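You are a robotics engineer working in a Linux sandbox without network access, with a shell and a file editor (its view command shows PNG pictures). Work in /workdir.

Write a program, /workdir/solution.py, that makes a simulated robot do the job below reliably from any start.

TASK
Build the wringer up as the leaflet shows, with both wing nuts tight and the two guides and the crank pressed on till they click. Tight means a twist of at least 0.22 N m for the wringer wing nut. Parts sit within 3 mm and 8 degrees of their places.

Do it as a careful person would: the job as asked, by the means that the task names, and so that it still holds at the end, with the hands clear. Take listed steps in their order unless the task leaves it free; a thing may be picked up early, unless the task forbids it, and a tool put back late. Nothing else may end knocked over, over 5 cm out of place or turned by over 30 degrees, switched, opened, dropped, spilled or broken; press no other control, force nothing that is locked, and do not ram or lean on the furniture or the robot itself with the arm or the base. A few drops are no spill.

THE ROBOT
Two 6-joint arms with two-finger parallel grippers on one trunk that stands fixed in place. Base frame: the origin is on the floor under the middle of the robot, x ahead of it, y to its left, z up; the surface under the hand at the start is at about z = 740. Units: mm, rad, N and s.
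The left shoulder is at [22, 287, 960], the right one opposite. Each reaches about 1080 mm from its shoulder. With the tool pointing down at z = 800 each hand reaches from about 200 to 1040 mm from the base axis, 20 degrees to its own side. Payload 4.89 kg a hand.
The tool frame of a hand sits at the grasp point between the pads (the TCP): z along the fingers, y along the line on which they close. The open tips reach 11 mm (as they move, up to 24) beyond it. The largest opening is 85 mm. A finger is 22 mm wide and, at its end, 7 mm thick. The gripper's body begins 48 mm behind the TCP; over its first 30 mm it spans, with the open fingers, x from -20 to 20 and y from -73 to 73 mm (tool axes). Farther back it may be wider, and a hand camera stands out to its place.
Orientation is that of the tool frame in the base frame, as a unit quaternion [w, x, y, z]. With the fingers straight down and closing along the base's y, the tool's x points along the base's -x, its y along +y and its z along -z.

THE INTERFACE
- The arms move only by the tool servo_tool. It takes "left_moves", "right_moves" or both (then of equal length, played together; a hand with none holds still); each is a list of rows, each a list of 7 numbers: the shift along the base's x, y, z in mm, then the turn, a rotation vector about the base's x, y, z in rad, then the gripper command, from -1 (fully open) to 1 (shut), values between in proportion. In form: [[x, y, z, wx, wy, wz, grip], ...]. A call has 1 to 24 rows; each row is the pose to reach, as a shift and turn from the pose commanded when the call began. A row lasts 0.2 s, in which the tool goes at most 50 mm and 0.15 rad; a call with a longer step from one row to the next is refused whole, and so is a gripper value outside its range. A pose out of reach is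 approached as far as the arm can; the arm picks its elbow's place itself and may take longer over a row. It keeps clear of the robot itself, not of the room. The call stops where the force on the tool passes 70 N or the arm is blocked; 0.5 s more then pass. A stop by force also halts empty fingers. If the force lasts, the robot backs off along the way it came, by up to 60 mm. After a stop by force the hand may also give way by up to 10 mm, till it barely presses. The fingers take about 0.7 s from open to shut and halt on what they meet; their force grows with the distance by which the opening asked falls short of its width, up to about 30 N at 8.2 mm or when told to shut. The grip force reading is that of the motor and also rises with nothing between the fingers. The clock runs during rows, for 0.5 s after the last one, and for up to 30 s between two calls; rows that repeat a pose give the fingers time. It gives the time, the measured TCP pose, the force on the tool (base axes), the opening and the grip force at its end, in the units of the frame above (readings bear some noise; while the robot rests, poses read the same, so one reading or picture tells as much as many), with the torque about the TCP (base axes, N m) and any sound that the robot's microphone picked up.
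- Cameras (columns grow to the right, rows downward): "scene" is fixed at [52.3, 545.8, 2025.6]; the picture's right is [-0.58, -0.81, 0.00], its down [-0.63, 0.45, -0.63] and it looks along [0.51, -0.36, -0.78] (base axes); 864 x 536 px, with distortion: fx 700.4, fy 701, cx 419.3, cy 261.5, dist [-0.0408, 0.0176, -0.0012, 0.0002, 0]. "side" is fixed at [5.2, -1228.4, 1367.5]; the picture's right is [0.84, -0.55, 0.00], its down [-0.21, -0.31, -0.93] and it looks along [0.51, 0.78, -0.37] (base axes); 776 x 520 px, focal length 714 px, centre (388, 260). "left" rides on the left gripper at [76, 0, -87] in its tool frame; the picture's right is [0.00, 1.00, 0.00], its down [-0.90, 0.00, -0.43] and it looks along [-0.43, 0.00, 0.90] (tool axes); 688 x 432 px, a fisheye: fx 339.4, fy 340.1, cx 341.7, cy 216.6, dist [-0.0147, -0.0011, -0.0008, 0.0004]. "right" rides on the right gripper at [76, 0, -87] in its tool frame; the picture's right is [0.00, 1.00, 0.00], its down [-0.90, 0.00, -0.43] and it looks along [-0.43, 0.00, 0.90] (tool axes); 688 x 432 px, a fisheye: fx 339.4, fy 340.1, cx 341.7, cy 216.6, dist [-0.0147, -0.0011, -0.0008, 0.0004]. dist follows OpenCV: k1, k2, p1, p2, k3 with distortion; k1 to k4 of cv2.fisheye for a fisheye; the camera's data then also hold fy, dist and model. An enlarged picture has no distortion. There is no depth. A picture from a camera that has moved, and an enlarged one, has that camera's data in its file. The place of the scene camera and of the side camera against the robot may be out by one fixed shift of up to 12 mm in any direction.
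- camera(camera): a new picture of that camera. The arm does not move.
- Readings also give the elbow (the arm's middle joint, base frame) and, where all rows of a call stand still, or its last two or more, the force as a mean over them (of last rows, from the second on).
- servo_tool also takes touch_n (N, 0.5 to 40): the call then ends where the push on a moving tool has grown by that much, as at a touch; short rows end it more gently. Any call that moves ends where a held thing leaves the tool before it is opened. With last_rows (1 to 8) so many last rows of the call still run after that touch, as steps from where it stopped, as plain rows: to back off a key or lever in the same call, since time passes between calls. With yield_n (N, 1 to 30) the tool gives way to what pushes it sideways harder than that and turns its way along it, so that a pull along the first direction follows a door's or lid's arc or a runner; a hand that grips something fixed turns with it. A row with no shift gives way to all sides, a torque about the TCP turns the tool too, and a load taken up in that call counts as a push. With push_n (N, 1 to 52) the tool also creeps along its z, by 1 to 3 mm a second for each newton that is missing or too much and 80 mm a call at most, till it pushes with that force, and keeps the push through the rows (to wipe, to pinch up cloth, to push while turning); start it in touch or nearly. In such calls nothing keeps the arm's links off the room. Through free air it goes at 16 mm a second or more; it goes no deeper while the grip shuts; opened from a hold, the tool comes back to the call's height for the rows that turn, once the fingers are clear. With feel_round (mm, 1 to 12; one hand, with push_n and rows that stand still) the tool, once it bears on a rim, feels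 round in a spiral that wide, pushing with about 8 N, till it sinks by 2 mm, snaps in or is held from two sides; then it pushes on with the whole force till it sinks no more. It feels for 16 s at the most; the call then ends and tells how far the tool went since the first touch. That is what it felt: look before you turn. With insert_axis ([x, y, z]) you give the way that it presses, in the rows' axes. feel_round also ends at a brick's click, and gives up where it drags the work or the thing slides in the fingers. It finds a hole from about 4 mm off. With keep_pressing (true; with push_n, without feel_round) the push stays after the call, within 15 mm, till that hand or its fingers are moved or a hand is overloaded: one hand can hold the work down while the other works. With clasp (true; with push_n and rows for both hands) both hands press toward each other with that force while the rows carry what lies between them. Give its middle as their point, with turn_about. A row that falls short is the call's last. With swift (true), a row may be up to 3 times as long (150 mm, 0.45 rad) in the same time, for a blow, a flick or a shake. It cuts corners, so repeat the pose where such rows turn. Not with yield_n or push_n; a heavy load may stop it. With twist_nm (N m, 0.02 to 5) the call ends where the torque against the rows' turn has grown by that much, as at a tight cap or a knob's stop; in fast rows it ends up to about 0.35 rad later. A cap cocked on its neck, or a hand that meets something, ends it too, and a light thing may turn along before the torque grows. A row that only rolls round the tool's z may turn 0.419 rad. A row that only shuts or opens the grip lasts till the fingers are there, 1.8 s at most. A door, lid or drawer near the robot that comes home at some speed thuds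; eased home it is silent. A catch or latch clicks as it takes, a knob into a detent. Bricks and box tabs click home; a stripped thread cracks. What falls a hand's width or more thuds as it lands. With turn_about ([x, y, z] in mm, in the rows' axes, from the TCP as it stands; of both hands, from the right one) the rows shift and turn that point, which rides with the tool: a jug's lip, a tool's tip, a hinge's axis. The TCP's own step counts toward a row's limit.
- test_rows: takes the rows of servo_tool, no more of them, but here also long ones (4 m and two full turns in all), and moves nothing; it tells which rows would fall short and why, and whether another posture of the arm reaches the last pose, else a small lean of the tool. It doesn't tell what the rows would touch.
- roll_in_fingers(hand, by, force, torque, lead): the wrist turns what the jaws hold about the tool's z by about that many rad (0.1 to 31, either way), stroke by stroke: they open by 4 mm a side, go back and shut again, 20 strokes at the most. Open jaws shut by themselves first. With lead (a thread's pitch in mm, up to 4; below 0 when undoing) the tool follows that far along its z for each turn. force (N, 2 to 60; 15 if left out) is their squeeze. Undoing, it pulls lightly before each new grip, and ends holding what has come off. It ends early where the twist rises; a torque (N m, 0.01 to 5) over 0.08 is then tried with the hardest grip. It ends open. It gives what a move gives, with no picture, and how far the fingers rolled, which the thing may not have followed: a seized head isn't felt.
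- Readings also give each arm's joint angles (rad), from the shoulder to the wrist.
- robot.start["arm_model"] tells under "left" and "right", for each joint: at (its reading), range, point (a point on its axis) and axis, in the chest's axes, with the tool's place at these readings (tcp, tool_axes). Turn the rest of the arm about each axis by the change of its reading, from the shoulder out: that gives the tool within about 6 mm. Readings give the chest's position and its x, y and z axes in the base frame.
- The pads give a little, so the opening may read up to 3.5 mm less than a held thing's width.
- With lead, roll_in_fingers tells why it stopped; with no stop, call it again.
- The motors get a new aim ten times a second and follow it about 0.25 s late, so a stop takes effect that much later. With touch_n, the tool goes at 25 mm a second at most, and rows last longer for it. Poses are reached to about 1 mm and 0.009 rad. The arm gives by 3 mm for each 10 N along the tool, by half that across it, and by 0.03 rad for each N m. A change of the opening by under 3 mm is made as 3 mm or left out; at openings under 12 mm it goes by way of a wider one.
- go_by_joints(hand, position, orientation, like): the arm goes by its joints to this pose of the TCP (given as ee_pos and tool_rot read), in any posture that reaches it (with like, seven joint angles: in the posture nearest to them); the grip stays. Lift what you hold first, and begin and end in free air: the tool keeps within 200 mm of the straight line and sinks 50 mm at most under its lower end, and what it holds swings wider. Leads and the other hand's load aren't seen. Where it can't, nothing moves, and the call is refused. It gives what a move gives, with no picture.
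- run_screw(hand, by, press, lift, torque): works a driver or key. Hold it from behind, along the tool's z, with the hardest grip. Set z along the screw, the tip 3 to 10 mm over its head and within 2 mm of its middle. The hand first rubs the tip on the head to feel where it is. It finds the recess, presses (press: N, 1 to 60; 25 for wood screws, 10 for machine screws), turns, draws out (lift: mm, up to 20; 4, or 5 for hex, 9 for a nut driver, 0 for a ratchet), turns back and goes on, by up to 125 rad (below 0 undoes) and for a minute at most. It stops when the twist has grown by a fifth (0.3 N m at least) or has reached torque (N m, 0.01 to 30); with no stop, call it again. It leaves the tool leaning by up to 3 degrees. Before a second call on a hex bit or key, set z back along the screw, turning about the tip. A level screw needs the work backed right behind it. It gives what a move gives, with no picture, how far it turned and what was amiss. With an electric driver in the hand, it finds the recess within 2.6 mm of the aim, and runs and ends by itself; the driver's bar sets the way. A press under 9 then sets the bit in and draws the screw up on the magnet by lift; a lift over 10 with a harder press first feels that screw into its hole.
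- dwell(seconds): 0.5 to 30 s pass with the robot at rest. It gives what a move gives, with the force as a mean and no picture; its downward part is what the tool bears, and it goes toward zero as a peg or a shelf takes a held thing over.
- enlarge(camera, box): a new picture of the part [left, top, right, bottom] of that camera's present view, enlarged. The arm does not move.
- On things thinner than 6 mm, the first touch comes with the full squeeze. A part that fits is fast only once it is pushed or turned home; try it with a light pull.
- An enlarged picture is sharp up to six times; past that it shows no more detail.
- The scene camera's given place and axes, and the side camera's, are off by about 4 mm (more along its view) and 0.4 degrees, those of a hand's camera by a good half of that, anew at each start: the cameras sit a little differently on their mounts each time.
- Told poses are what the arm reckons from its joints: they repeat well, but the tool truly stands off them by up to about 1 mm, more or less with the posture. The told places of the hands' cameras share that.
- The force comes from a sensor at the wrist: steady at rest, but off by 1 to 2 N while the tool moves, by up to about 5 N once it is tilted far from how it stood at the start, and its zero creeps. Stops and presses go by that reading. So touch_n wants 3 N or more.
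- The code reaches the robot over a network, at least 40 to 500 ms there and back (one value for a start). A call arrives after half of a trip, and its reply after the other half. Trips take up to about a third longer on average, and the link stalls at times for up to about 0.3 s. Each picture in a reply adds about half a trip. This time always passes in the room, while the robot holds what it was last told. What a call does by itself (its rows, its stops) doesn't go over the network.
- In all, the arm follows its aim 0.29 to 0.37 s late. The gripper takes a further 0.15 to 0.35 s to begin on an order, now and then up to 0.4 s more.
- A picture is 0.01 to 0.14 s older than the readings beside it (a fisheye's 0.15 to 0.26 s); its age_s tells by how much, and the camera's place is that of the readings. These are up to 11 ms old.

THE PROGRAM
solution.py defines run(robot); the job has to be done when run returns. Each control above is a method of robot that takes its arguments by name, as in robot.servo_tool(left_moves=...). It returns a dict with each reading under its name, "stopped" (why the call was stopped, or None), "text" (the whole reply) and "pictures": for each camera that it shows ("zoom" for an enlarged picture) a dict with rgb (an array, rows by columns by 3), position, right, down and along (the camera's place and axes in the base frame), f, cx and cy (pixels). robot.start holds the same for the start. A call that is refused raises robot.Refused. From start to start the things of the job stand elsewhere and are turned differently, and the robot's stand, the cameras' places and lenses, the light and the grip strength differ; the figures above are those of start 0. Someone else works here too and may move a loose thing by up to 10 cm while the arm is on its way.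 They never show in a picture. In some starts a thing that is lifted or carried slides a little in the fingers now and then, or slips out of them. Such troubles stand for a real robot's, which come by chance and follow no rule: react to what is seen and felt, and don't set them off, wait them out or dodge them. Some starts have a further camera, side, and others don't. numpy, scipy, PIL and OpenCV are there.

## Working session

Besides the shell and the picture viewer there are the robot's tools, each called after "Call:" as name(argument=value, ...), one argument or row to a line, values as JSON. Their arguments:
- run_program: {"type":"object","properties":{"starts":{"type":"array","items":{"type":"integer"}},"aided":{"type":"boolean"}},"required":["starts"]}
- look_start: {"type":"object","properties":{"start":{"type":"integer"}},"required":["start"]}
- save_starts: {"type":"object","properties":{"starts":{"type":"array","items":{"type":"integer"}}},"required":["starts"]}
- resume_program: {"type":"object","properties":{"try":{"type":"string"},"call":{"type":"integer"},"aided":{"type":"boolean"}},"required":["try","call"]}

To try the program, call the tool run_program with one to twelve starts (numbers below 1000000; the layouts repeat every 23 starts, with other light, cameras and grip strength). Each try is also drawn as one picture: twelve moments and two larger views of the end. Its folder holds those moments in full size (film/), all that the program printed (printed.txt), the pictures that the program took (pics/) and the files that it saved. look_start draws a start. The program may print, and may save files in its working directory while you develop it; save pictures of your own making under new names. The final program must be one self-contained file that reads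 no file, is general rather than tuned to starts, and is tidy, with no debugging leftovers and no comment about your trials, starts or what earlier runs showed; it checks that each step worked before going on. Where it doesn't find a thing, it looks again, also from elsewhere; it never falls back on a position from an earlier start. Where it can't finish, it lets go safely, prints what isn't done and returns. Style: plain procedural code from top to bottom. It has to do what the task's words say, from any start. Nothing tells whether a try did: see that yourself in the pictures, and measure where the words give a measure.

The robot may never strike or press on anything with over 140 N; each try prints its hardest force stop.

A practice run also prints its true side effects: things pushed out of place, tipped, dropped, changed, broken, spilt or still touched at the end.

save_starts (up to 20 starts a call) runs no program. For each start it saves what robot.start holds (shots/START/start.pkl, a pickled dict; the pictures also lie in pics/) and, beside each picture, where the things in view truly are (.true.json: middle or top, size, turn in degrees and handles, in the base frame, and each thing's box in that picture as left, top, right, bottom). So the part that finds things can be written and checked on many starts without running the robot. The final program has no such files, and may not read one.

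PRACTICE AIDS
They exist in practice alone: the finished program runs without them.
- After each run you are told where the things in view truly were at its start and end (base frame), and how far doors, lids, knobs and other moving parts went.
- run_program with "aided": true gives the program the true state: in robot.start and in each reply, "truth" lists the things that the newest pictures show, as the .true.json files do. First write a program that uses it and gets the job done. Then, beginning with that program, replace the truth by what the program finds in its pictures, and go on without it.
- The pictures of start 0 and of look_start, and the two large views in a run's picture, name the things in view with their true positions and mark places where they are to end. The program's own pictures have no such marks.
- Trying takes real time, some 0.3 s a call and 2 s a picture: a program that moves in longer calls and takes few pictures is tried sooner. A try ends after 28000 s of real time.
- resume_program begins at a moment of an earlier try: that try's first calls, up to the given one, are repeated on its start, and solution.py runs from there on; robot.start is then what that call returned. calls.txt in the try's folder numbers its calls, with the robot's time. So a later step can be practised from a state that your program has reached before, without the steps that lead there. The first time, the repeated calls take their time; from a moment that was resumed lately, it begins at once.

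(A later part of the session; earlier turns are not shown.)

```bash
cd /workdir; cat dev/src/08_handle.py dev/src/09_fit.py dev/src/10_run.py
```

```text
# ---------------------------------------------------------------- picking up and putting down

def edge_field(pic):
    """The direction of the edges at each pixel near the fingers, whichever side of them is the lighter."""
    per_mm = pic.f / 115
    smooth = cv2.GaussianBlur(pic.lab, (0, 0), 0.2 * per_mm)
    gx, gy = (cv2.Sobel(smooth, -1, *order) * per_mm / 8 for order in ((1, 0), (0, 1)))
    energy = (gx * gx + gy * gy).sum(2) + 1e-6
    scale = np.sqrt(energy * (cv2.GaussianBlur(energy, (0, 0), 1.5 * per_mm) + 4))
    field = np.dstack([(gx * gx - gy * gy).sum(2) / scale, 2 * (gx * gy).sum(2) / scale]).astype(np.float32)
    return field - cv2.GaussianBlur(field, (0, 0), 1.5 * per_mm)


def looks(pic, field, marks):
    """How the picture looks at these points, which are given in the camera's axes."""
    return unit(cv2.remap(field, project(pic, marks).astype(np.float32), None, cv2.INTER_LINEAR).ravel())


def take_over(arm, item, step):
    """Makes a part that the jaws have just shut on the arm's load, and notes how it looks in them."""
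    forget(item)
    level = turn("z", np.degrees(np.arctan2(-arm.tool[0, 1], arm.tool[1, 1])))
    source = item.pose @ step.grasp @ inv(step.hold.tool)
    held = thing(item.kind, arm.tool @ inv(step.hold.tool))
    held.pose = shift(*across(middle(thing(item.kind, source)) - middle(held), arm.tool[:3, 1])) @ held.pose
    pic = snap(arm, held)
    reaches = (6, 4, 3, 2, 1, 0.6, 0.4)[0 if apart(item.kind, source, item.pose) > 1 else 2:]
    held.pose, _ = refine([pic], held, world.things, (3, 1, 0.02, 0.01, 0.0003, 0.02), reaches, level)
    points = apply(held.pose, SHAPES[item.kind].points)
    points = apply(inv(pic.eye), points[in_view(pic, points, [held] + hand_things(pic.tool, pic.opening))])
    marks = points[:, None] + [(x, y, 0) for x, y in product(np.linspace(-1, 1, 7), repeat=2)]
    arm.load = Record(kind=item.kind, grip=inv(arm.tool) @ held.pose, hold=step.hold, shut=arm.opening,
                      marks=marks, look=looks(pic, edge_field(pic), marks), source=shift(z=2.5) @ source)


def measure_load(arm):
    """Measures how far the load has slid in the fingers since it was last looked at."""
    load, pic = arm.load, snap(arm, carried(arm))
    field, up = edge_field(pic), pic.eye[2, :3]
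    score, sunk = max((load.look @ looks(pic, field, load.marks - d * up) - 0.1 * (d != 0), d) for d in np.arange(-5, 14, 0.25))
    if score < 0.1:
        raise Setback(f"the {load.kind} does not lie in the fingers as it should")
    load.grip, load.marks = shift(*-sunk * arm.tool[2, :3]) @ load.grip, load.marks - sunk * up
    load.look = unit(load.look + looks(pic, field, load.marks))


def has_room(arm, tool, opening, item=None):
    """Whether the hand can still come down to that pose."""
    others = [other for other in world.things if other is not item]
    return (np.hypot(*posture(arm, tool)[1:3]) < STRETCH + 1.5
            and room_along(arm, way_off(arm, tool, 105), opening, others, arm.load) > 0.5)


def come_down(item, step):
    """Brings the empty hand to its pose at the part, and measures the part on the way."""
    arm, planned = step.arm, item.pose
    level = max(105, level_of(arm, planned @ step.grasp) + 60)
    world.tried.append(planned @ step.grasp)
    travel(arm, way_off(arm, planned @ step.grasp, level)[-1], step.opening)
    look_around(arm)
    if not any(other is item for other in world.things):
        raise Setback(f"the {item.kind} is not where it was")
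    for short in (4, 0):
        measure(arm, item)
        if apart(item.kind, planned, item.pose) > 7 or norm(planned[2, :3] - item.pose[2, :3]) > 0.2:
            raise Setback(f"the {item.kind} lies otherwise than planned for")
        goal = shift(z=short) @ item.pose @ step.grasp
        if short and not has_room(arm, item.pose @ step.grasp, step.opening, item):
            raise Setback(f"there is no room to get at the {item.kind}")
        follow(arm, way_off(arm, goal, level)[::-1] if short else [goal], touch_n=5)
        if norm(between(arm.tool, goal)[:3]) > 3:
            raise unclear(item, f"the fingers met something on the way to the {item.kind}")


def shove(item, step):
    """Pushes a part over the table to where it can be taken."""
    come_down(item, step)
    follow(step.arm, [shift(*step.stroke) @ step.arm.aim], 0.1, touch_n=6)
    forget(item)
    follow(step.arm, [shift(*unit(step.stroke) * -8) @ step.arm.aim], 0.2)


def pick(item, step):
    arm = step.arm
    come_down(item, step)
    set_jaws(arm, 0)
    if not (arm.opening > 2.5 if step.rough else -5 < arm.opening - step.hold.width < 2.5):
        set_jaws(arm, step.opening)
        raise unclear(item, f"the fingers did not get the {item.kind}")
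    take_over(arm, item, step)
    if stopped := follow(arm, way_off(arm, arm.tool, level_of(arm, arm.tool, arm.load) + 20, arm.load)[1:], 0.4)["stopped"]:
        raise Setback(stopped)


def let_go(arm, play=JAW_PLAY):
    """Opens the jaws a little. Gives the thing that they held."""
    item = carried(arm)
    set_jaws(arm, max(arm.load.hold.width, arm.opening) + play)
    world.things.append(item)
    arm.load = None
    return item


def set_down(arm, goal):
    """Lowers the load till it touches the table, lets go, and sees how it came to lie.

    A finger that is under the part is drawn out sideways, which lets the part down on its foot.
    """
    height = apply(goal, SHAPES[arm.load.kind].corners)[:, 2].min() - world.table_z
    for push in (3, 5):
        if carried(arm).pose[2, 3] > goal[2, 3] + 3.5 - height:
            follow(arm, [shift(z=-3.5 - height) @ goal @ inv(arm.load.grip)], 0.05, touch_n=push)
    hold, under = arm.load.hold, abs(arm.tool[2, 1]) > 0.75
    item = let_go(arm, 6 if under else JAW_PLAY)
    if under:
        follow(arm, [shift(*-22 * unit(arm.tool[:2, 2])) @ arm.tool], 0.1)
        goal = goal @ hold.tool @ inv(hold.standing)
    item.pose = shift(z=-2.5) @ goal
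    follow(arm, way_off(arm, arm.tool, 105)[1:], 0.5)
    measure(arm, item)


def put(arm, goal):
    travel(arm, raised(arm, goal @ inv(arm.load.grip), 20, arm.load))
    measure_load(arm)
    look_around(arm)
    if not has_room(arm, goal @ inv(arm.load.grip), arm.load.hold.width + JAW_PLAY):
        raise Setback(f"there is no room to put the {arm.load.kind} down")
    set_down(arm, goal)


def put_back(arm):
    """Sets a load down where it came from."""
    travel(arm, raised(arm, arm.load.source @ inv(arm.load.grip), 40, arm.load))
    set_down(arm, arm.load.source)


def rake(arm, item, goal, stroke):
    """Pushes a part over the table with the board that the hand holds. The board's stroke ends at the goal."""
    start, planned = shift(*-stroke) @ goal, item.pose
    travel(arm, raised(arm, start @ inv(arm.load.grip), 40, arm.load))
    measure_load(arm)
    measure(arm, item)
    if apart(item.kind, planned, item.pose) > 5:
        raise Setback(f"the {item.kind} lies otherwise than planned for")
    bring(arm, [start], touch_n=5)
    if norm(between(carried(arm).pose, start)[:3]) > 4:
        raise Setback(f"the board met something on the way to the {item.kind}")
    bring(arm, [goal], 0.1, touch_n=6)
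    forget(item)
    world.last_seen = world.last_seen + stroke
    follow(arm, [shift(*unit(stroke) * -8) @ arm.aim], 0.2)
    put_back(arm)


# ---------------------------------------------------------------- fitting

PITCH, TIGHT = 1, 0.35
TOPS = {"feed board": 12, "guide": 32.8, "crank": 26}
CRANK_SAG = 9

# How well outline and colours together have to agree with a picture for a part to count as seen in its seat.
SEEN = {"trough": 1.6, "axle block": 0.85, "cream roller": 1.2, "red roller": 1.7, "pressure block": 1.2, "spring": 1.2,
        "yoke": 1.1, "wing nut": 0.55, "feed board": 1.2, "guide": 0.85, "crank": 0.6}


def sight_frame(arm):
    """By how much the frame, as the hand's camera sees it from here, stands off its noted pose."""
    others = besides(world.frame) + ([carried(arm)] if arm.load else [])
    T, _ = refine([snap(arm)], thing("frame", arm.frame), others, (0.7, 0.7, 0.02, 0.0002, 0.0002, 0.001), (2, 1.5, 1, 0.6, 0.4))
    return shift(z=world.table_z - T[2, 3]) @ T @ inv(world.frame.pose)


def backed(job, T, distance):
    """T moved along the way out of the seat to that distance from it."""
    return shift(*job.out * (distance - standoff(job, T))) @ T


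def aims(job, goal):
    """The goal, and then goals a little to each side of it."""
    u = unit(across(np.array([1.0, 0, 0]), job.out))
    return [goal] + [shift(*radius * (np.cos(angle) * u + np.sin(angle) * np.cross(job.out, u))) @ goal
                     for radius in (0.9, 1.8) for angle in np.arange(0, 6.2, 0.95 / radius)]


def wiggle(arm, job, aim):
    """Wiggles a long part under a light push, so that both of its ends find their way in."""
    low = inv(world.frame.pose) @ backed(job, aim, standoff(job, carried(arm).pose) - 3.5)
    waves = np.sin(np.linspace(0, 2 * np.pi, 45)[1:, None] * (5, 2, 0, 0, 0, 3)) * (1.3, 2.8, 0, 0, 0, 0.018)
    bring(arm, [world.frame.pose @ nudged(low, wave) for wave in waves], bearing=True)


def slide_in(arm, job, goal):
    """Slides the load to the goal. On a rim it tries a little to each side; where it rubs, it gives way."""
    enough = standoff(job, goal) + (1.3 if job.kind == "trough" else 2)
    pushes = (10, 12, 14) if job.kind == "crank" else (6, 8, 11, 14, 14)
    for aim in aims(job, goal):
        bring(arm, [backed(job, aim, job.entry + 3)], 0.5)
        free = arm.force
        for push in pushes:
            bring(arm, [shift(*job.out * (2 - pushes[0])) @ aim], touch_n=push)
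            if standoff(job, carried(arm).pose) > enough and SHAPES[job.kind].radius > 80 and push < 14:
                wiggle(arm, job, aim)
                bring(arm, [shift(*job.out * -4) @ aim], touch_n=push)
            if standoff(job, carried(arm).pose) > enough and job.kind != "crank":
                measure_load(arm)
            distance = standoff(job, carried(arm).pose)
            if distance <= enough:
                return True
            if distance > job.entry - 3:
                break
            aim = shift(*across(arm.force - free, job.out) / 5) @ aim
    return False


def start_thread(arm, job, goal):
    """Sets the nut on its stud and turns it under a light push, till it stays on against a pull."""
    for aim in aims(job, goal):
        bring(arm, [backed(job, aim, job.entry + 3)] * 3)
        free = arm.force
        bring(arm, [backed(job, aim, job.entry - 7)], 0.03, touch_n=4)
        height = standoff(job, carried(arm).pose)
        for start in (0, 60):
            bring(arm, [backed(job, aim, height - 2) @ turn("z", -start - a) for a in range(0, 61, 6)], bearing=True)
            height = standoff(job, carried(arm).pose)
        bring(arm, [backed(job, aim, height + 3) @ turn("z", -120)] * 3, bearing=True)
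        if (free - arm.force) @ job.out > 3:
            bring(arm, [backed(job, aim, height) @ turn("z", -120)], bearing=True)
            return True
    return False


def in_seat(arm, job):
    """Whether the hand's camera sees the job's part in its seat, from here or from elsewhere."""
    item, others = thing(job.kind, job.seat), besides(job.part)
    for view in [arm.tool] + frame_views(arm)[1:4]:
        if view is not arm.tool:
            travel(arm, view, 85)
        pic = snap(arm, item)
        _, agree = refine([pic], item, others, SEATED, (3, 2, 1, 0.6))
        share, match = colour_match(pic, item, others)
        if share > 0.1 and agree + match > SEEN[job.kind]:
            return True
    return False


def at_seat(job, T):
    """Whether a part at T sits in the job's seat, or so that it is worth trying to drive it home."""
    if job.kind not in (*TOPS, "wing nut"):
        return apart(job.kind, nearest_alike(job.kind, T, job.seat), job.seat) < 4.5
    return (norm(across(T[:3, 3] - job.seat[:3, 3], job.out)) < 3.5 and standoff(job, T) < job.entry + 1
            and T[:3, 2] @ job.out > 0.9 and job.doubts % 4 != 3)


def note_seated(arm, job, T):
    job.arm, job.part, job.left_at = arm, thing(job.kind, job.seat), T
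    job.part.fitted = True
    world.things.append(job.part)


def doubt(job, reason):
    """The setback after which the job's part counts as loose again, and has to be studied."""
    item, job.part, job.doubts = job.part, None, job.doubts + 1
    item.fitted = False
    return unclear(item, reason) if job.doubts < 7 else DeadEnd(reason)


def fit(arm, job, goal):
    """Brings the load before its seat, looks at both, puts it in and lets go."""
    travel(arm, backed(job, goal, clear_of(job)) @ inv(arm.load.grip))
    measure_load(arm)
    if (start_thread if job.kind == "wing nut" else slide_in)(arm, job, sight_frame(arm) @ goal):
        item = let_go(arm, 6)
        forget(item)
        note_seated(arm, job, item.pose)
    follow(arm, [shift(*job.out * max(clear_of(job), 40)) @ arm.aim], 0.4)
    if arm.load:
        raise DeadEnd(f"the {job.kind} does not go in")
    if not in_seat(arm, job):
        raise doubt(job, f"the {job.kind} is not seen in its place")


def tighten(job):
    """Runs a nut down its stud. Tells whether it is tight on the yoke."""
    arm = job.arm
    hold = min((hold for hold in HOLDS[job.kind] if hold.fits), key=lambda hold: remoteness(job.left_at @ hold.tool, arm.tool))
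    travel(arm, shift(z=30) @ job.left_at @ hold.tool, hold.width + JAW_PLAY)
    follow(arm, [job.left_at @ hold.tool], touch_n=5)
    for _ in range(6):
        reply = note(world.robot.roll_in_fingers(hand=arm.name, by=31, lead=PITCH, torque=TIGHT))
        arm.aim, arm.jaws = arm.tool, 1 - arm.opening / 42.5
        turns = float(re.search(r"fingers rolled: (\S+)", reply["text"])[1]) / (2 * np.pi)
        job.left_at = backed(job, job.left_at, max(0, standoff(job, job.left_at) - turns * PITCH))
        if "torque asked for" in reply["text"]:
            break
    tight = "torque asked for" in reply["text"] and standoff(job, job.left_at) < 2.5
    rise(arm, OVER_ALL)
    if tight:
        world.things.append(thing("wings", job.seat))
    return tight


def pressing_pose(job):
    """The roomiest pose in which a corner of the shut fingers stands over the part's top."""
    def cost(T):
        way = [shift(*job.out * -d) @ T for d in (12, 5)] + way_up(job.arm, T, OVER_ALL)
        return (strain(job.arm, T) + 1.5 * T[:3, 2] @ job.out + mistrust(T)
                + tightness(room_along(job.arm, way, 0, besides(job.part)), 2)
                + tightness(3 * room_along(job.arm, way[1:], 0, [job.part]), 2))

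    poses = [job.seat @ shift(z=TOPS[job.kind] + 15) @ turn("z", heading) @ turn("y", -tilt) @ shift(7.5, 0, -5)
             @ turn("z", flip) @ DOWN @ shift(z=-tip(0))
             for heading, tilt, flip in product(range(0, 360, 30), (15, 22, 30, 38, 45), (0, 180))]
    least, T = min(((cost(T), T) for T in poses if strain(job.arm, T) < np.inf), key=lambda entry: entry[0], default=(np.inf, None))
    if least == np.inf:
        job.arm = next(arm for arm in world.arms if arm is not job.arm)
        raise Setback(f"there is no room to press the {job.kind} home")
    return T


def press(job):
    """Presses on the part with shut fingers. Tells whether the board lies down, or another part has clicked.

    A crank that is let go sags on its axle, so the fingers meet it low and rub it up straight.
    """
    arm, start = job.arm, pressing_pose(job)
    sag, force = CRANK_SAG * (job.kind == "crank"), 8 if job.kind == "feed board" else 55
    world.tried.append(start)
    rise(arm, 150)
    travel(arm, shift(*job.out * 1.5 * sag) @ shift(z=-sag) @ start, 0)
    free = arm.force
    follow(arm, [shift(*job.out * -15) @ shift(z=-sag) @ start], 0.04, touch_n=4)
    for _ in range(sag // 3):
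        follow(arm, [shift(*job.out * -2.7) @ shift(z=3.2) @ arm.aim], 0.03, bearing=True)
    for _ in range(25):
        if not world.clicked and (arm.force - free) @ job.out < force and between(arm.tool, start)[:3] @ job.out < 15:
            follow(arm, [shift(*job.out * -1.5) @ arm.aim], bearing=True)
    proud = 10 - between(arm.tool, start)[:3] @ job.out
    follow(arm, [shift(*job.out * 1.5 * sag) @ start], 0.2)
    rise(arm, OVER_ALL)
    return abs(proud + 1) < 2.5 if job.kind == "feed board" else world.clicked


def secure(job):
    """Tightens a seated part or presses it home, if it needs that."""
    if job.kind == "wing nut":
        job.done = tighten(job)
    else:
        job.done = job.kind not in TOPS or world.clicked or press(job)
    if not job.done:
        raise doubt(job, f"the {job.kind} is not home yet")


# ---------------------------------------------------------------- the job

def begin(robot):
    world.robot, world.surveyed, world.clicked = robot, False, False
    world.things, world.jobs, world.tried, world.knocks, world.spare_moves = [], [], [], 0, 30
    world.table_z, world.table, world.last_seen = 740, np.array([[500, -1400], [1150, 1400]]), np.zeros(3)
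    world.arms = [Record(name=name, side=side, jaws=-1.0, load=None, parked=False, table_tint=None, camera_error=np.eye(4),
                         base=np.add(robot.start["chest position"], robot.start["arm_model"][name]["point"][0]))
                  for name, side in (("left", 1), ("right", -1))]
    note(robot.start)
    for arm in world.arms:
        shot = robot.start["pictures"][arm.name]
        arm.aim = arm.tool
        arm.mount = inv(arm.tool) @ camera_pose(shot)
        arm.lens = Record(f=shot["f"], centre=np.array([shot["cx"], shot["cy"]]), size=np.array(shot["rgb"].shape[1::-1]))


def last_job(item):
    return [job for job in world.jobs if job.kind == item.kind][-1]


def rescue(item):
    """Takes a part as it comes and puts it on a free spot, if there is a way."""
    step = plan_rescue(item)
    if step:
        pick(item, step)
        put(step.arm, step.goal)
    return bool(step)


def advance(item, job, early=False):
    """Brings a part one step nearer to its seat, if there is a way. With early, it stays on the table."""
    if item.views and small(item) and rescue(item):
        return True
    cost = access(item, besides(item))
    step = plan(item, job, early) if cost < np.inf else None
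    push = plan_shove(item) if cost > 9 or not step else None
    if push and (not step or push.cost + 4 < cost):
        shove(item, push)
    elif step:
        pick(item, step)
        if step.last:
            fit(step.arm, job, step.goal)
        else:
            put(step.arm, step.goal)
    return bool(push or step) or rescue(item)


def fetch(item):
    """Takes a step toward raking in a part that is out of reach, if there is a way."""
    for board in loose("feed board") if item.kind != "feed board" else ():
        step, stroke = plan_rake(item, board)
        if step:
            pick(board, step)
            if step.last:
                rake(step.arm, item, step.goal, stroke)
            else:
                put(step.arm, step.goal)
            return True
    return False


def free_hemmed_in():
    """Moves a loose part that would be much harder to take when its turn comes. Tells whether there was one."""
    for item in loose() if world.spare_moves else ():
        if not item.judged:
            later = np.inf if item.views and small(item) else access(item, built_before(last_job(item)))
            if later == np.inf or later > 3 and later > access(item, besides(item)) + 2:
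                world.spare_moves -= 1
                if advance(item, last_job(item), True) or later == np.inf and fetch(item):
                    return True
            item.judged = True
    return False


def clear_around(item):
    """Moves the nearest loose part well away from a thing. Tells whether there was one."""
    item.needs_room = True
    near = [(gap(other, [item], 100), other) for other in loose() if other is not item and "roller" not in other.kind]
    return any(room < 100 and advance(other, last_job(other), True) for room, other in sorted(near, key=lambda entry: entry[0]))


def take_stock(job):
    """Puts back what a hand still holds, and looks for what is missing. A part may have fallen into its seat."""
    for arm in world.arms:
        if arm.load:
            put_back(arm)
    study_unsure()
    if missing() not in ([], world.unfound):
        search()
    if not job.part and not loose(job.kind):
        search(0.5, 1500)
    for item in loose(job.kind):
        if not job.part and at_seat(job, item.pose):
            forget(item)
            note_seated(job.arm or min(world.arms, key=lambda arm: norm(arm.base - job.seat[:3, 3])), job, item.pose)
    if not job.part and job.arm and lacks(job.kind):
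        print(f"the {job.kind} was felt to go in and is seen nowhere else")
        note_seated(job.arm, job, job.left_at)
    elif not job.part:
        job.arm = None


def work_at(job):
    """Takes the next step of a job."""
    take_stock(job)
    if job.part:
        secure(job)
    elif not free_hemmed_in():
        parts = sorted(loose(job.kind), key=lambda item: access(item, besides(item)))
        if not (any(advance(item, job) for item in parts) or any(map(clear_around, parts)) or any(map(fetch, parts))):
            for item in parts:
                forget(item)
            raise DeadEnd(f"no {job.kind} can be got at")


def do(job):
    """Works at a job till it is done or has gone wrong too often."""
    world.tried, world.knocks, world.clicked, dead_ends = [], 0, False, 0
    for _ in range(30):
        try:
            work_at(job)
        except (Setback, world.robot.Refused, cv2.error, ValueError) as setback:
            print(setback)
            dead_ends += isinstance(setback, DeadEnd)
        if job.done or dead_ends > 2 or world.knocks > 4:
            break
    return job.done


def leave():
    """Lets go of what is held, and takes both hands clear."""
    for arm in world.arms * 3:
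        try:
            if arm.load:
                put_back(arm)
            park(arm)
        except (Setback, world.robot.Refused) as setback:
            print(setback)


def run(robot):
    begin(robot)
    if survey():
        world.jobs = list_jobs()
        for job in world.jobs:
            if not do(job):
                print("not done:", ", ".join(job.kind for job in world.jobs if not job.done))
                break
    else:
        print("not done: anything, since the wringer's frame was not found")
    leave()
```

```bash
cd /workdir; cat dev/src/05_moves.py dev/src/06_survey.py
```

```text
# ---------------------------------------------------------------- moves

class Setback(Exception):
    """A step did not work out; the part has to be looked for and tried anew."""


class DeadEnd(Setback):
    """A setback after all ways have been tried."""


def note(reply):
    """Takes over the readings of a reply."""
    for arm in world.arms:
        if arm.name + "_ee_pos" in reply:
            w, x, y, z = reply[arm.name + "_tool_rot"]
            arm.tool = pose(Rotation.from_quat([x, y, z, w]).as_matrix(), reply[arm.name + "_ee_pos"])
            arm.opening = reply[arm.name + "_opening"]
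            arm.force = np.array(reply[arm.name + "_ft_force"])
            arm.torque = np.array(reply[arm.name + "_ft_torque"])
    for sound in re.findall(r"snap|click|pop", "".join(re.findall(r"heard:.*", reply["text"]))):
        world.clicked = sound != "pop"
    return reply


def play(arm, poses, bearing=False, **options):
    """Plays poses as rows, and keeps track of the pose that is commanded.

    The tool only stands near that pose, and is held off it while it bears on something.
    """
    rows = [[*map(float, between(arm.aim, T)), arm.jaws] for T in poses]
    reply = note(world.robot.servo_tool(**{arm.name + "_moves": rows}, **options))
    world.knocks += bool(re.search("passed its limit|blocked", reply["stopped"] or ""))
    if "row's line" in (reply["stopped"] or ""):
        passed = [nudged(A, between(A, B) * share) for A, B in zip([arm.aim] + poses, poses)
                  for share in np.linspace(0, 1, 200 // len(poses))]
        arm.aim = min(passed, key=lambda T: remoteness(T, arm.tool))
    elif reply["stopped"] or "push_n" in options:
        arm.aim = arm.tool
    else:
        trust = 0 if bearing else 0.15 if remoteness(poses[-1], arm.tool) < 2.2 else 1
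        arm.aim = nudged(poses[-1], trust * between(poses[-1], arm.tool))
    if arm.load and (arm.opening < max(2, arm.load.shut - 9) or "left the tool" in reply["text"]):
        kind, arm.load, world.last_seen = arm.load.kind, None, arm.tool[:3, 3]
        raise Setback(f"the {kind} slipped out of the fingers")
    return reply


def follow(arm, way, pace=1.0, **options):
    """Moves the tool through these poses till something stops it, and slowly after a knock. Gives the last reply."""
    steps, pace = [arm.aim], min(pace, 0.15) if world.knocks else pace
    for T in way:
        last, gap = steps[-1], between(steps[-1], T)
        count = int(max(norm(gap[:3]) / 46, norm(gap[3:]) / 0.135) / pace) + 1
        steps += [nudged(last, gap * (k + 1) / count) for k in range(count)]
    reply = play(arm, steps[1:23], **options)
    if "left the tool" in reply["text"]:
        return follow(arm, steps[np.argmin([remoteness(T, arm.tool) for T in steps[:23]]):], pace, **options)
    return follow(arm, steps[23:], pace, **options) if steps[23:] and not reply["stopped"] else reply


def bring(arm, poses, pace=1.0, **options):
    """Moves the load through these poses."""
    return follow(arm, [T @ inv(arm.load.grip) for T in poses], pace, **options)


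def set_jaws(arm, opening):
    arm.jaws = float(np.clip(1 - opening / 42.5, -1, 1))
    return play(arm, [arm.aim], True)


def rise(arm, level, pace=0.5):
    return follow(arm, way_up(arm, arm.tool, level, arm.load)[1:], pace)


def clear_levels(arm, line, margins):
    """For each pose of a line, the level over which it and those before it are clear of all that is known.

    A load may hang a little lower than it was taken.
    """
    level, levels = 20 if world.surveyed else OVER_ALL, []
    opening, sag = (arm.opening, 8) if arm.load else (70, 0)
    for T, margin in zip(line, margins):
        while level < OVER_ALL:
            column = way_up(arm, raised(arm, T, level - sag, arm.load), OVER_ALL, arm.load)[::1 if arm.load else 2]
            if room_along(arm, column, opening, world.things, arm.load) > margin:
                break
            level += 12.5
        levels.append(level)
    return levels


def fall_harm(spots, half_size):
    """How bad it is if a load of that size falls on these spots.

    It may leave the table, bounce off the frame or get out of reach behind it, or set another part rolling.
    """
    def near(things, reach):
        return 1 - gaps(np.c_[spots, np.tile((world.table_z + 8, 0), (len(spots), 1))], things, reach).clip(0) / reach

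    edge = np.minimum(spots - world.table[0], world.table[1] - spots).min(1)
    x, y = (spots - world.frame.pose[:2, 3]).T
    on_frame = ((95 + x + half_size[0]) / 35).clip(0, 1) * ((165 - abs(y) + half_size[1]) / 35).clip(0, 1)
    rolling = [item for item in loose() if len(SYMMETRIES[item.kind]) > 2 and abs(item.pose[2, 2]) < 0.5]
    return (1 + 40 * np.exp(-edge / 45) + 12 * on_frame + (x - 100).clip(0) / 20
            + 2 * near(world.things, 50) + 10 * near(rolling, 90))


def lane(start, end, half_size):
    """The corners of the line over the table along which a load is best carried."""
    low, high = np.minimum(start, end) - 150, np.maximum(start, end) + 150
    cells = np.moveaxis(np.mgrid[low[0]:high[0]:10, low[1]:high[1]:10], 0, -1)
    harm = fall_harm(cells.reshape(-1, 2), half_size).reshape(cells.shape[:2])
    spots = np.vstack([start, end, cells[1::3, 1::5].reshape(-1, 2)])
    passed = np.round((np.linspace(spots[:, None], spots, 20) - low) / 10).astype(int).clip(0, np.array(harm.shape) - 1)
    lengths = norm(spots[:, None] - spots, axis=2)
    legs = lengths * harm[passed[..., 0], passed[..., 1]].mean(0) + 40 * (lengths > 0)
    i, j = np.unravel_index((legs[0, :, None] + legs + legs[1]).argmin(), legs.shape)
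    return spots[[0, i, j, 1]]


def carrying_line(arm, goal):
    """Poses deep under the lane to the goal, and the room that each of them needs.

    The hand has finished turning before it arrives. Near both ends the steps are short, so less room will do.
    """
    form = SHAPES[arm.load.kind]
    centre = arm.load.grip @ np.r_[form.middle, 1]
    corners = lane((arm.tool @ centre)[:2], (goal @ centre)[:2], np.ptp(apply(goal @ arm.load.grip, form.corners), axis=0) / 2)
    gone = np.cumsum(np.r_[0, norm(np.diff(corners, axis=0), axis=1) + 1e-3])
    a, b, line = posture(arm, arm.tool), posture(arm, goal), []
    run_in = min(80, gone[-1] / 2)
    turning = np.hypot(gone[-1] - run_in, 3 * norm(b[3:] - a[3:]))
    length = turning + run_in
    steps = np.cumsum(np.minimum(9 * 1.4 ** np.arange(60), 32))
    steps = np.r_[0, steps[steps < length / 2]]
    for step in np.r_[steps, length / 2, length - steps[::-1]]:
        q = a + (b - a) * min(1, step / turning)
        distance = np.interp(step, (0, turning, length), (0, gone[-1] - run_in, gone[-1]))
        spot = [np.interp(distance, gone, values) for values in corners.T]
        for _ in range(3):
            q[:2] = posture(arm, shift(*spot - (tool_at(arm, q) @ centre)[:2]) @ tool_at(arm, q))[:2]
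        line.append(shift(z=-400) @ tool_at(arm, q))
    return line, np.minimum(3.5 + 0.22 * np.r_[steps, length / 2, steps[::-1]], 17)


def route(arm, goal):
    """A way to the goal that keeps clear of all that is known. A load is kept low, so that it can't fall far."""
    if arm.load:
        line, margins = carrying_line(arm, goal)
    else:
        a, b = posture(arm, arm.tool), posture(arm, goal)
        line = [tool_at(arm, q) for q in np.linspace(a, b, int(norm((b - a) / (2.5, 40, 50, 7, 7, 7))) + 2)]
        margins = [25] * len(line)
    levels = np.minimum(clear_levels(arm, line, margins), clear_levels(arm, line[::-1], margins)[::-1])
    if arm.load:
        levels[[0, -1]] = np.maximum(levels[[0, -1]], [level_of(arm, T, arm.load) for T in (arm.tool, goal)])
    levels = maximum_filter1d(levels, 3)
    up, down = way_up(arm, arm.tool, levels[0], arm.load), way_up(arm, goal, levels[-1], arm.load)
    return up[1:-1] + [raised(arm, T, level, arm.load) for T, level in zip(line, levels)] + down[-2::-1]


def travel(arm, goal, opening=None):
    """Goes to the goal through free air, with the other arm out of the way, and sets the jaws up there."""
    for other in world.arms:
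        if other is not arm:
            park(other)
    arm.parked = False
    way = route(arm, goal)
    if opening is not None and abs(opening - arm.opening) > 1.5:
        top = int(np.argmax([T[2, 3] for T in way])) + 1
        follow(arm, way[:top])
        set_jaws(arm, opening)
        way = way[top - 1:]
    if stopped := follow(arm, way, 0.7 if arm.load else 1)["stopped"]:
        raise Setback(stopped)


def park(arm):
    if not arm.parked:
        follow(arm, route(arm, tool_at(arm, (arm.side * 45, 350, 420, 0, 0, 0))))
        arm.parked = True


# ---------------------------------------------------------------- finding things

COUNTS = {"trough": 1, "axle block": 2, "cream roller": 1, "red roller": 1, "pressure block": 2, "spring": 2,
          "yoke": 1, "wing nut": 2, "feed board": 1, "guide": 2, "crank": 1}

LOOK_ALIKE = ["spring", "guide"]

# A colour, what a patch of it may be, and the least and the largest area of such a patch.
CLUES = [(RED, ["red roller"], 1500, 2e4), (CREAM, ["cream roller", "trough"], 1500, 3e4),
         (GREEN, ["yoke"], 1500, 2e4), (GREEN, ["crank"], 300, 4000),
         (WOOD, ["feed board"], 1500, 2e4), (WOOD, ["pressure block"], 300, 5000), (BROWN, ["axle block"], 400, 7000),
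         (BRASS, ["wing nut"], 60, 1200), (BLACK, LOOK_ALIKE, 120, 2000), (STEEL, ["trough"], 1500, 3e4)]


def snap(arm, item=None, margin=12):
    """A picture from the hand's camera: a wide one, or one enlarged round a thing."""
    centre, half = np.array([arm.lens.size[0] / 2, 0]), 0.45 * arm.lens.size[1]
    if item:
        points = apply(item.pose, SHAPES[item.kind].corners)[:, None] + margin * np.vstack([np.eye(3), -np.eye(3)])
        seen = apply(inv(arm.tool @ arm.mount), points.reshape(-1, 3))
        angle = np.arctan2(norm(seen[:, :2], axis=1), seen[:, 2])
        uv = (arm.lens.centre + arm.lens.f * angle[:, None] * unit(seen[:, :2])).clip(0, arm.lens.size)
        centre, half = (uv.min(0) + uv.max(0)) / 2, np.clip(np.ptp(uv, axis=0).max() / 2, 50, arm.lens.size[1] / 2)
    centre = centre.clip(half, arm.lens.size - half)
    reply = note(world.robot.enlarge(camera=arm.name, box=[int(v) for v in (*(centre - half), *(centre + half))]))
    return picture(arm, reply["pictures"]["zoom"])


def carried(arm):
    return thing(arm.load.kind, arm.tool @ arm.load.grip)


def besides(item=None):
    """All things but this one, with what the hands carry."""
    return [other for other in world.things if other is not item] + [carried(arm) for arm in world.arms if arm.load]


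def forget(item):
    world.things = [other for other in world.things if other is not item]
    world.last_seen = middle(item)


def loose(kind=None):
    return [item for item in world.things if item.kind in HOLDS and not item.fitted and kind in (None, item.kind)]


def lacks(kind):
    return sum(item.kind == kind for item in besides()) < COUNTS[kind]


def missing():
    return [kind for kind in HOLDS if lacks(kind)]


def lookouts(height=560):
    """Arms with poses from which their cameras see the whole depth of the table."""
    return [(arm, raised(arm, shift(635, arm.side * y, world.table_z + height) @ turn("y", -12) @ DOWN, 0))
            for arm in world.arms for y in (140, 480, 820)]


def views_of(arm, aim, distance, level):
    """Poses from which the hand's camera sees a point from different sides."""
    heading = np.degrees(np.arctan2(*(aim - arm.base)[1::-1]))
    return [raised(arm, shift(*aim) @ turn("z", heading) @ turn("y", -pitch) @ turn("x", sway) @ turn("z", roll)
                   @ DOWN @ shift(25, 0, -distance), level)
            for pitch, sway, roll in ((50, 0, -135), (15, -25, -80), (0, 0, 0), (15, 25, 80), (50, 0, 135))]


def frame_views(arm):
    return views_of(arm, apply(world.frame.pose, (0, 0, 90)), 285, OVER_ALL)


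def find_table(views):
    """The corners of the table top."""
    grid = np.dstack([*np.mgrid[300:1500:5, -1400:1400:5], np.full((240, 560), world.table_z)])
    plain = np.zeros(grid.shape[:2], np.uint8)
    for pic in views:
        like = likeness(pic.tint, TABLE).astype(np.float32) * ~blind_mask(pic, [])
        plain |= cv2.remap(like, pixels(pic, grid).astype(np.float32), None, cv2.INTER_LINEAR) > 0.5
    _, labels, stats, _ = cv2.connectedComponentsWithStats(cv2.morphologyEx(plain, cv2.MORPH_OPEN, np.ones((7, 7))))
    top = grid[(labels > 0) & (stats[labels, cv2.CC_STAT_AREA] > 1000)][:, :2]
    return np.percentile(top, (0.2, 99.8), axis=0)


def find_large(kind, colour, views):
    """The best match for a large thing in the wide views."""
    found = [recognise(pic, [kind], uv, SHAPES[kind].radius, world.things)
             for pic in views for _, uv in patches(pic, colour, blind_mask(pic, world.things), 12000)[:2]]
    score, item = best_of(*found)
    return item if score > 0.4 else None


def calibrate(frame, views):
    """How a hand camera truly sits, and the frame's pose, from views of the frame."""
    sightings = [(pic, "frame", lambda x, pic=pic, k=12 + 6 * k:
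                  inv(pic.told @ motion(x[:6] + x[k:k + 6])) @ frame.pose @ motion(x[6:12]),
                  hand_things(pic.tool, pic.opening)) for k, pic in enumerate(views)]
    spread = [3] * 3 + [0.004] * 3 + [10, 10, 0.1, 0.0005, 0.0005, 0.05] + ([0.3] * 3 + [0.0005] * 3) * len(views)
    x, agree = adjust(sightings, spread, (8, 5, 4, 3, 2, 1, 0.6, 0.4))
    return motion(x[:6]), frame.pose @ motion(x[6:12]), agree


def look_alikes(kind):
    return LOOK_ALIKE if kind in LOOK_ALIKE else [kind]


def unclear(item, reason):
    """The setback after which a thing has to be studied."""
    item.sure = False
    return Setback(reason)


def measure(arm, item):
    """Measures a loose thing anew."""
    kind, pic, others = item.kind, snap(arm, item, 20), besides(item)
    if colour_match(pic, item, others)[0] < 0.25:
        return
    views = item.views[-3:] + [pic]
    T, agree = refine(views, item, others, ANYHOW if item.views else ON_TABLE, (6, 4, 3, 2, 1.2, 0.7, 0.5))
    found = thing(kind, T, views if item.views else ())
    score = (agree + colour_match(pic, found, others)[1]) / 2 + (item.trust if apart(kind, T, item.pose) < 4 else -0.15)
    if score < 0.8:
        score, found = best_of((score, found), recognise(pic, look_alikes(kind), pixels(pic, middle(item)), 25, others))
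    if score < 0.65 or found.kind != kind:
        raise unclear(item, f"the {kind} is not clearly seen where it was")
    T = found.pose if kind != "cream roller" or long_end_right(pic, found) else found.pose @ DOWN
    item.pose, item.views = nearest_alike(kind, T, item.pose), found.views


def add_rack():
    """Notes the rack, which stands under the two rollers."""
    rollers = loose("red roller") + loose("cream roller")
    if len(rollers) == 2 and not any(item.kind == "rack" for item in world.things):
        (x0, y0), (x1, y1) = (roller.pose[:2, 3] for roller in rollers)
        yaw = np.degrees(np.arctan2(y1 - y0, x1 - x0))
        world.things.append(thing("rack", shift((x0 + x1) / 2, (y0 + y1) / 2, world.table_z) @ turn("z", yaw)))


def look_around(arm, least_score=0.66):
    """Forgets loose things that are gone from the camera's view, and adds missing ones that are in it. Gives the picture."""
    pic = snap(arm)
    for item in loose():
        share, match = colour_match(pic, item, besides(item))
        if share > 0.6 and match < 0.35:
            forget(item)
    for colour, kinds, least, most in CLUES:
        for area, uv in patches(pic, colour, explained(pic, colour, besides()), least)[:8] if any(map(lacks, kinds)) else ():
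            if area > most or not any(map(lacks, kinds)) or covered(pic, loose())[int(uv[1]), int(uv[0])]:
                continue
            spot, radius = on_level(pic, uv, world.table_z + 12)[0], SHAPES[kinds[0]].radius
            close = snap(arm, thing("wing nut", shift(*spot)), 1.4 * radius)
            score, item = recognise(close, kinds, pixels(close, spot), max(15, 0.7 * radius), besides())
            if score > least_score and lacks(item.kind) and over_table(middle(item)):
                item.sure = score > 0.87 and not world.surveyed
                world.things.append(item)
                add_rack()
                if item.kind == "cream roller" and not long_end_right(snap(arm, item, 35), item):
                    item.pose = item.pose @ DOWN
    return pic


def locate(pics, kind, centre, reach, guesses=()):
    """The part of a kind that pictures from several sides show near a point, however it lies, with its score.

    A part is more likely to rest on the table or to sit in its seat, where little of it may show.
    """
    low = np.maximum(centre - reach, (*world.table[0], world.table_z))
    high = np.minimum(centre + reach, (*world.table[1], world.table_z + OVER_ALL))
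    others = besides()
    found = [weighed(pics, kind, T, others, ANYHOW) for T in [*guesses, *any_poses(pics, kind, low, high, others)]]
    for T in [*guesses, best_of(*found)[1].pose] if found else ():
        for rest, doubt in settled(kind, T)[:2]:
            score, item = weighed(pics, kind, rest, others, ON_TABLE)
            found.append((score + 0.08 - doubt / 2, item))
    for job in world.jobs:
        if job.kind == kind and not job.part and abs(job.seat[:3, 3] - centre).max() < reach + SHAPES[kind].radius:
            score, item = weighed(pics, kind, job.seat, others, SEATED)
            found.append((0.4 + 0.65 * score, item))
    return best_of(*found)


def study(item):
    """Looks at a thing from several sides, and notes anew what it is and how it lies, if it is there at all."""
    arm = min(world.arms, key=lambda arm: norm(middle(item) - arm.base))
    centre, radius, pics = middle(item), SHAPES[item.kind].radius, []
    item.sure = True
    for view in np.roll(views_of(arm, centre, 150 + radius, 150), -1, 0):
        view = raised(arm, view, clear_levels(arm, [view], [25])[0])
        if strain(arm, view) < np.inf and sum(colour_match(pic, item, besides(item))[0] for pic in pics) < 2.4:
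            travel(arm, view, 85)
            pics.append(snap(arm, item, 40))
    forget(item)
    score, found = best_of(*[locate(pics, kind, centre, radius + 30, [item.pose]) for kind in look_alikes(item.kind) if pics])
    if score > 0.62 and lacks(found.kind):
        found.trust = 0.3
        world.things.append(found)


def study_unsure():
    for item in loose():
        if not item.sure:
            study(item)


def search(least_score=0.66, reach=250):
    """Looks for what is missing, first where a thing was last seen and then from elsewhere."""
    views = [(arm, T) for arm, T in lookouts() if world.table[0, 1] - 100 < T[1, 3] < world.table[1, 1] + 100]
    centre, pics = np.r_[world.last_seen[:2], world.table_z], []
    views.sort(key=lambda view: abs(view[1][1, 3] - centre[1]))
    for arm, T in views + [(arm, T) for arm in world.arms for T in frame_views(arm)]:
        travel(arm, T, 85)
        pics.append(look_around(arm, least_score))
        study_unsure()
        for kind in missing() if world.surveyed and len(pics) % 2 == 0 else ():
            score, item = locate(pics[-4:], kind, centre, reach)
            if score > least_score:
                world.things.append(item)
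                study(item)
        if not missing():
            break
    world.unfound = missing()


def find_frame(height):
    """Finds the table, the frame and the leaflet from that height, and how the hand cameras truly sit."""
    world.things, views = [], []
    for arm, T in lookouts(height):
        travel(arm, T)
        views.append(snap(arm))
    world.table = find_table(views)
    world.frame = find_large("frame", GREEN, views)
    if not world.frame:
        raise Setback("the frame is not in sight")
    world.things.append(world.frame)
    world.things += filter(None, [find_large("leaflet", STEEL, views)])
    for arm in world.arms[::-1]:
        views = []
        for T in frame_views(arm):
            travel(arm, T)
            views.append(snap(arm, world.frame))
        arm.camera_error, arm.frame, agree = calibrate(world.frame, views)
        if agree < 0.4:
            raise Setback("the frame is not clearly seen")
        world.frame.pose = arm.frame
    world.frame.pose = nudged(world.arms[0].frame, between(world.arms[0].frame, world.arms[1].frame) / 2)


def survey():
    """Finds the frame and the parts. Tells whether the work can begin."""
    for height in (560, 490, 620):
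        try:
            find_frame(height)
            world.last_seen = apply(world.frame.pose, (0, 400, 0))
            search()
            world.surveyed = True
            break
        except Setback as setback:
            print(setback)
    return world.surveyed
```

```bash
cd /workdir; ls runs | tail -20; du -sh runs; ls runs/043_start200; cat dev/ev.sh dev/seg.sh; cd dev; ./ev.sh 43_200 255 340 | cut -c1-200 | head -50
```

```text
041_start206
041_start207
041_start208
041_start209
041_start210
041_start211
042_start200
042_start203
043_start200
043_start201
043_start202
043_start203
043_start204
043_start205
043_start206
043_start207
043_start208
043_start209
043_start210
043_start211
3.9G	runs
calls.txt
film
film.png
log.txt
pics
printed.txt
recs.pkl
solution.py
state0.pkl
views.pkl
#!/bin/bash
# ev.sh RUN_START [from] [to]: events only   (e.g. ev.sh 38_155)
r=${1%%_*}; s=${1#*_}
awk -F'[][ ]' -v a=${2:-0} -v b=${3:-99999} '$2>=a && $2<=b' /workdir/runs/$(printf %03d $r)_start$s/log.txt | grep -E "=====|PICK|SHOVE|PRINT|DROP|AFTER|STUDY|AT SEAT" | sed -e 's/^\[\([0-9]*\) [0-9]*\]/\1/' -e 's/ \[\[.*//' -e 's/PRINT //' -e 's/  */ /g' -e 's/\. / /g' -e 's/\.\]/]/g' -e 's/\[ /[/g'
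#!/bin/bash
# seg.sh RUN_START from to [width]
r=${1%%_*}; s=${1#*_}
awk -F'[][ ]' -v a=$2 -v b=$3 '$2>=a && $2<=b' /workdir/runs/$(printf %03d $r)_start$s/log.txt | sed -e 's/^\[\([0-9]*\) [0-9]*\]/\1/' -e "s/servo {'touch_n': \([0-9]*\)}/t\1/" -e 's/array//g' -e 's/,//g' -e 's/  */ /g' -e 's/\[ /[/g' -e 's/ \]/]/g' | cut -c1-${4:-170}
263 DROP axle block [807 -456] h 20 v [-89 122 0]
264 the axle block slipped out of the fingers
269 STUDY axle block [826 -545 761]
275 AFTER ['axle block'] still [] [(['axle', 'block'], [825, -546, 761], -1, 90), (['axle', 'block'], [1071, -97, 756], -180, 90)]
275 PICK axle block [826 -545 761] right 7.9 
295 PICK axle block [830 -515 768] right 3.7 last
313 ===== 2 axle block
313 no axle block can be got at
318 STUDY axle block [1071 -95 756]
324 AFTER ['axle block'] still [] [(['axle', 'block'], [850, -31, 850], 90, 0), (['axle', 'block'], [1071, -97, 756], -180, 90)]
324 no axle block can be got at
328 STUDY axle block [1071 -95 756]
334 AFTER ['axle block'] still [] [(['axle', 'block'], [850, -31, 850], 90, 0), (['axle', 'block'], [1071, -97, 756], -180, 90)]
334 no axle block can be got at
334 FAILED 2 axle block
334 ===== 3 cream roller
334 ===== 4 red roller
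334 ===== 5 pressure block
334 ===== 6 pressure block
334 ===== 7 spring
334 ===== 8 spring
334 ===== 9 yoke
338 STUDY axle block [1071 -95 756]
```

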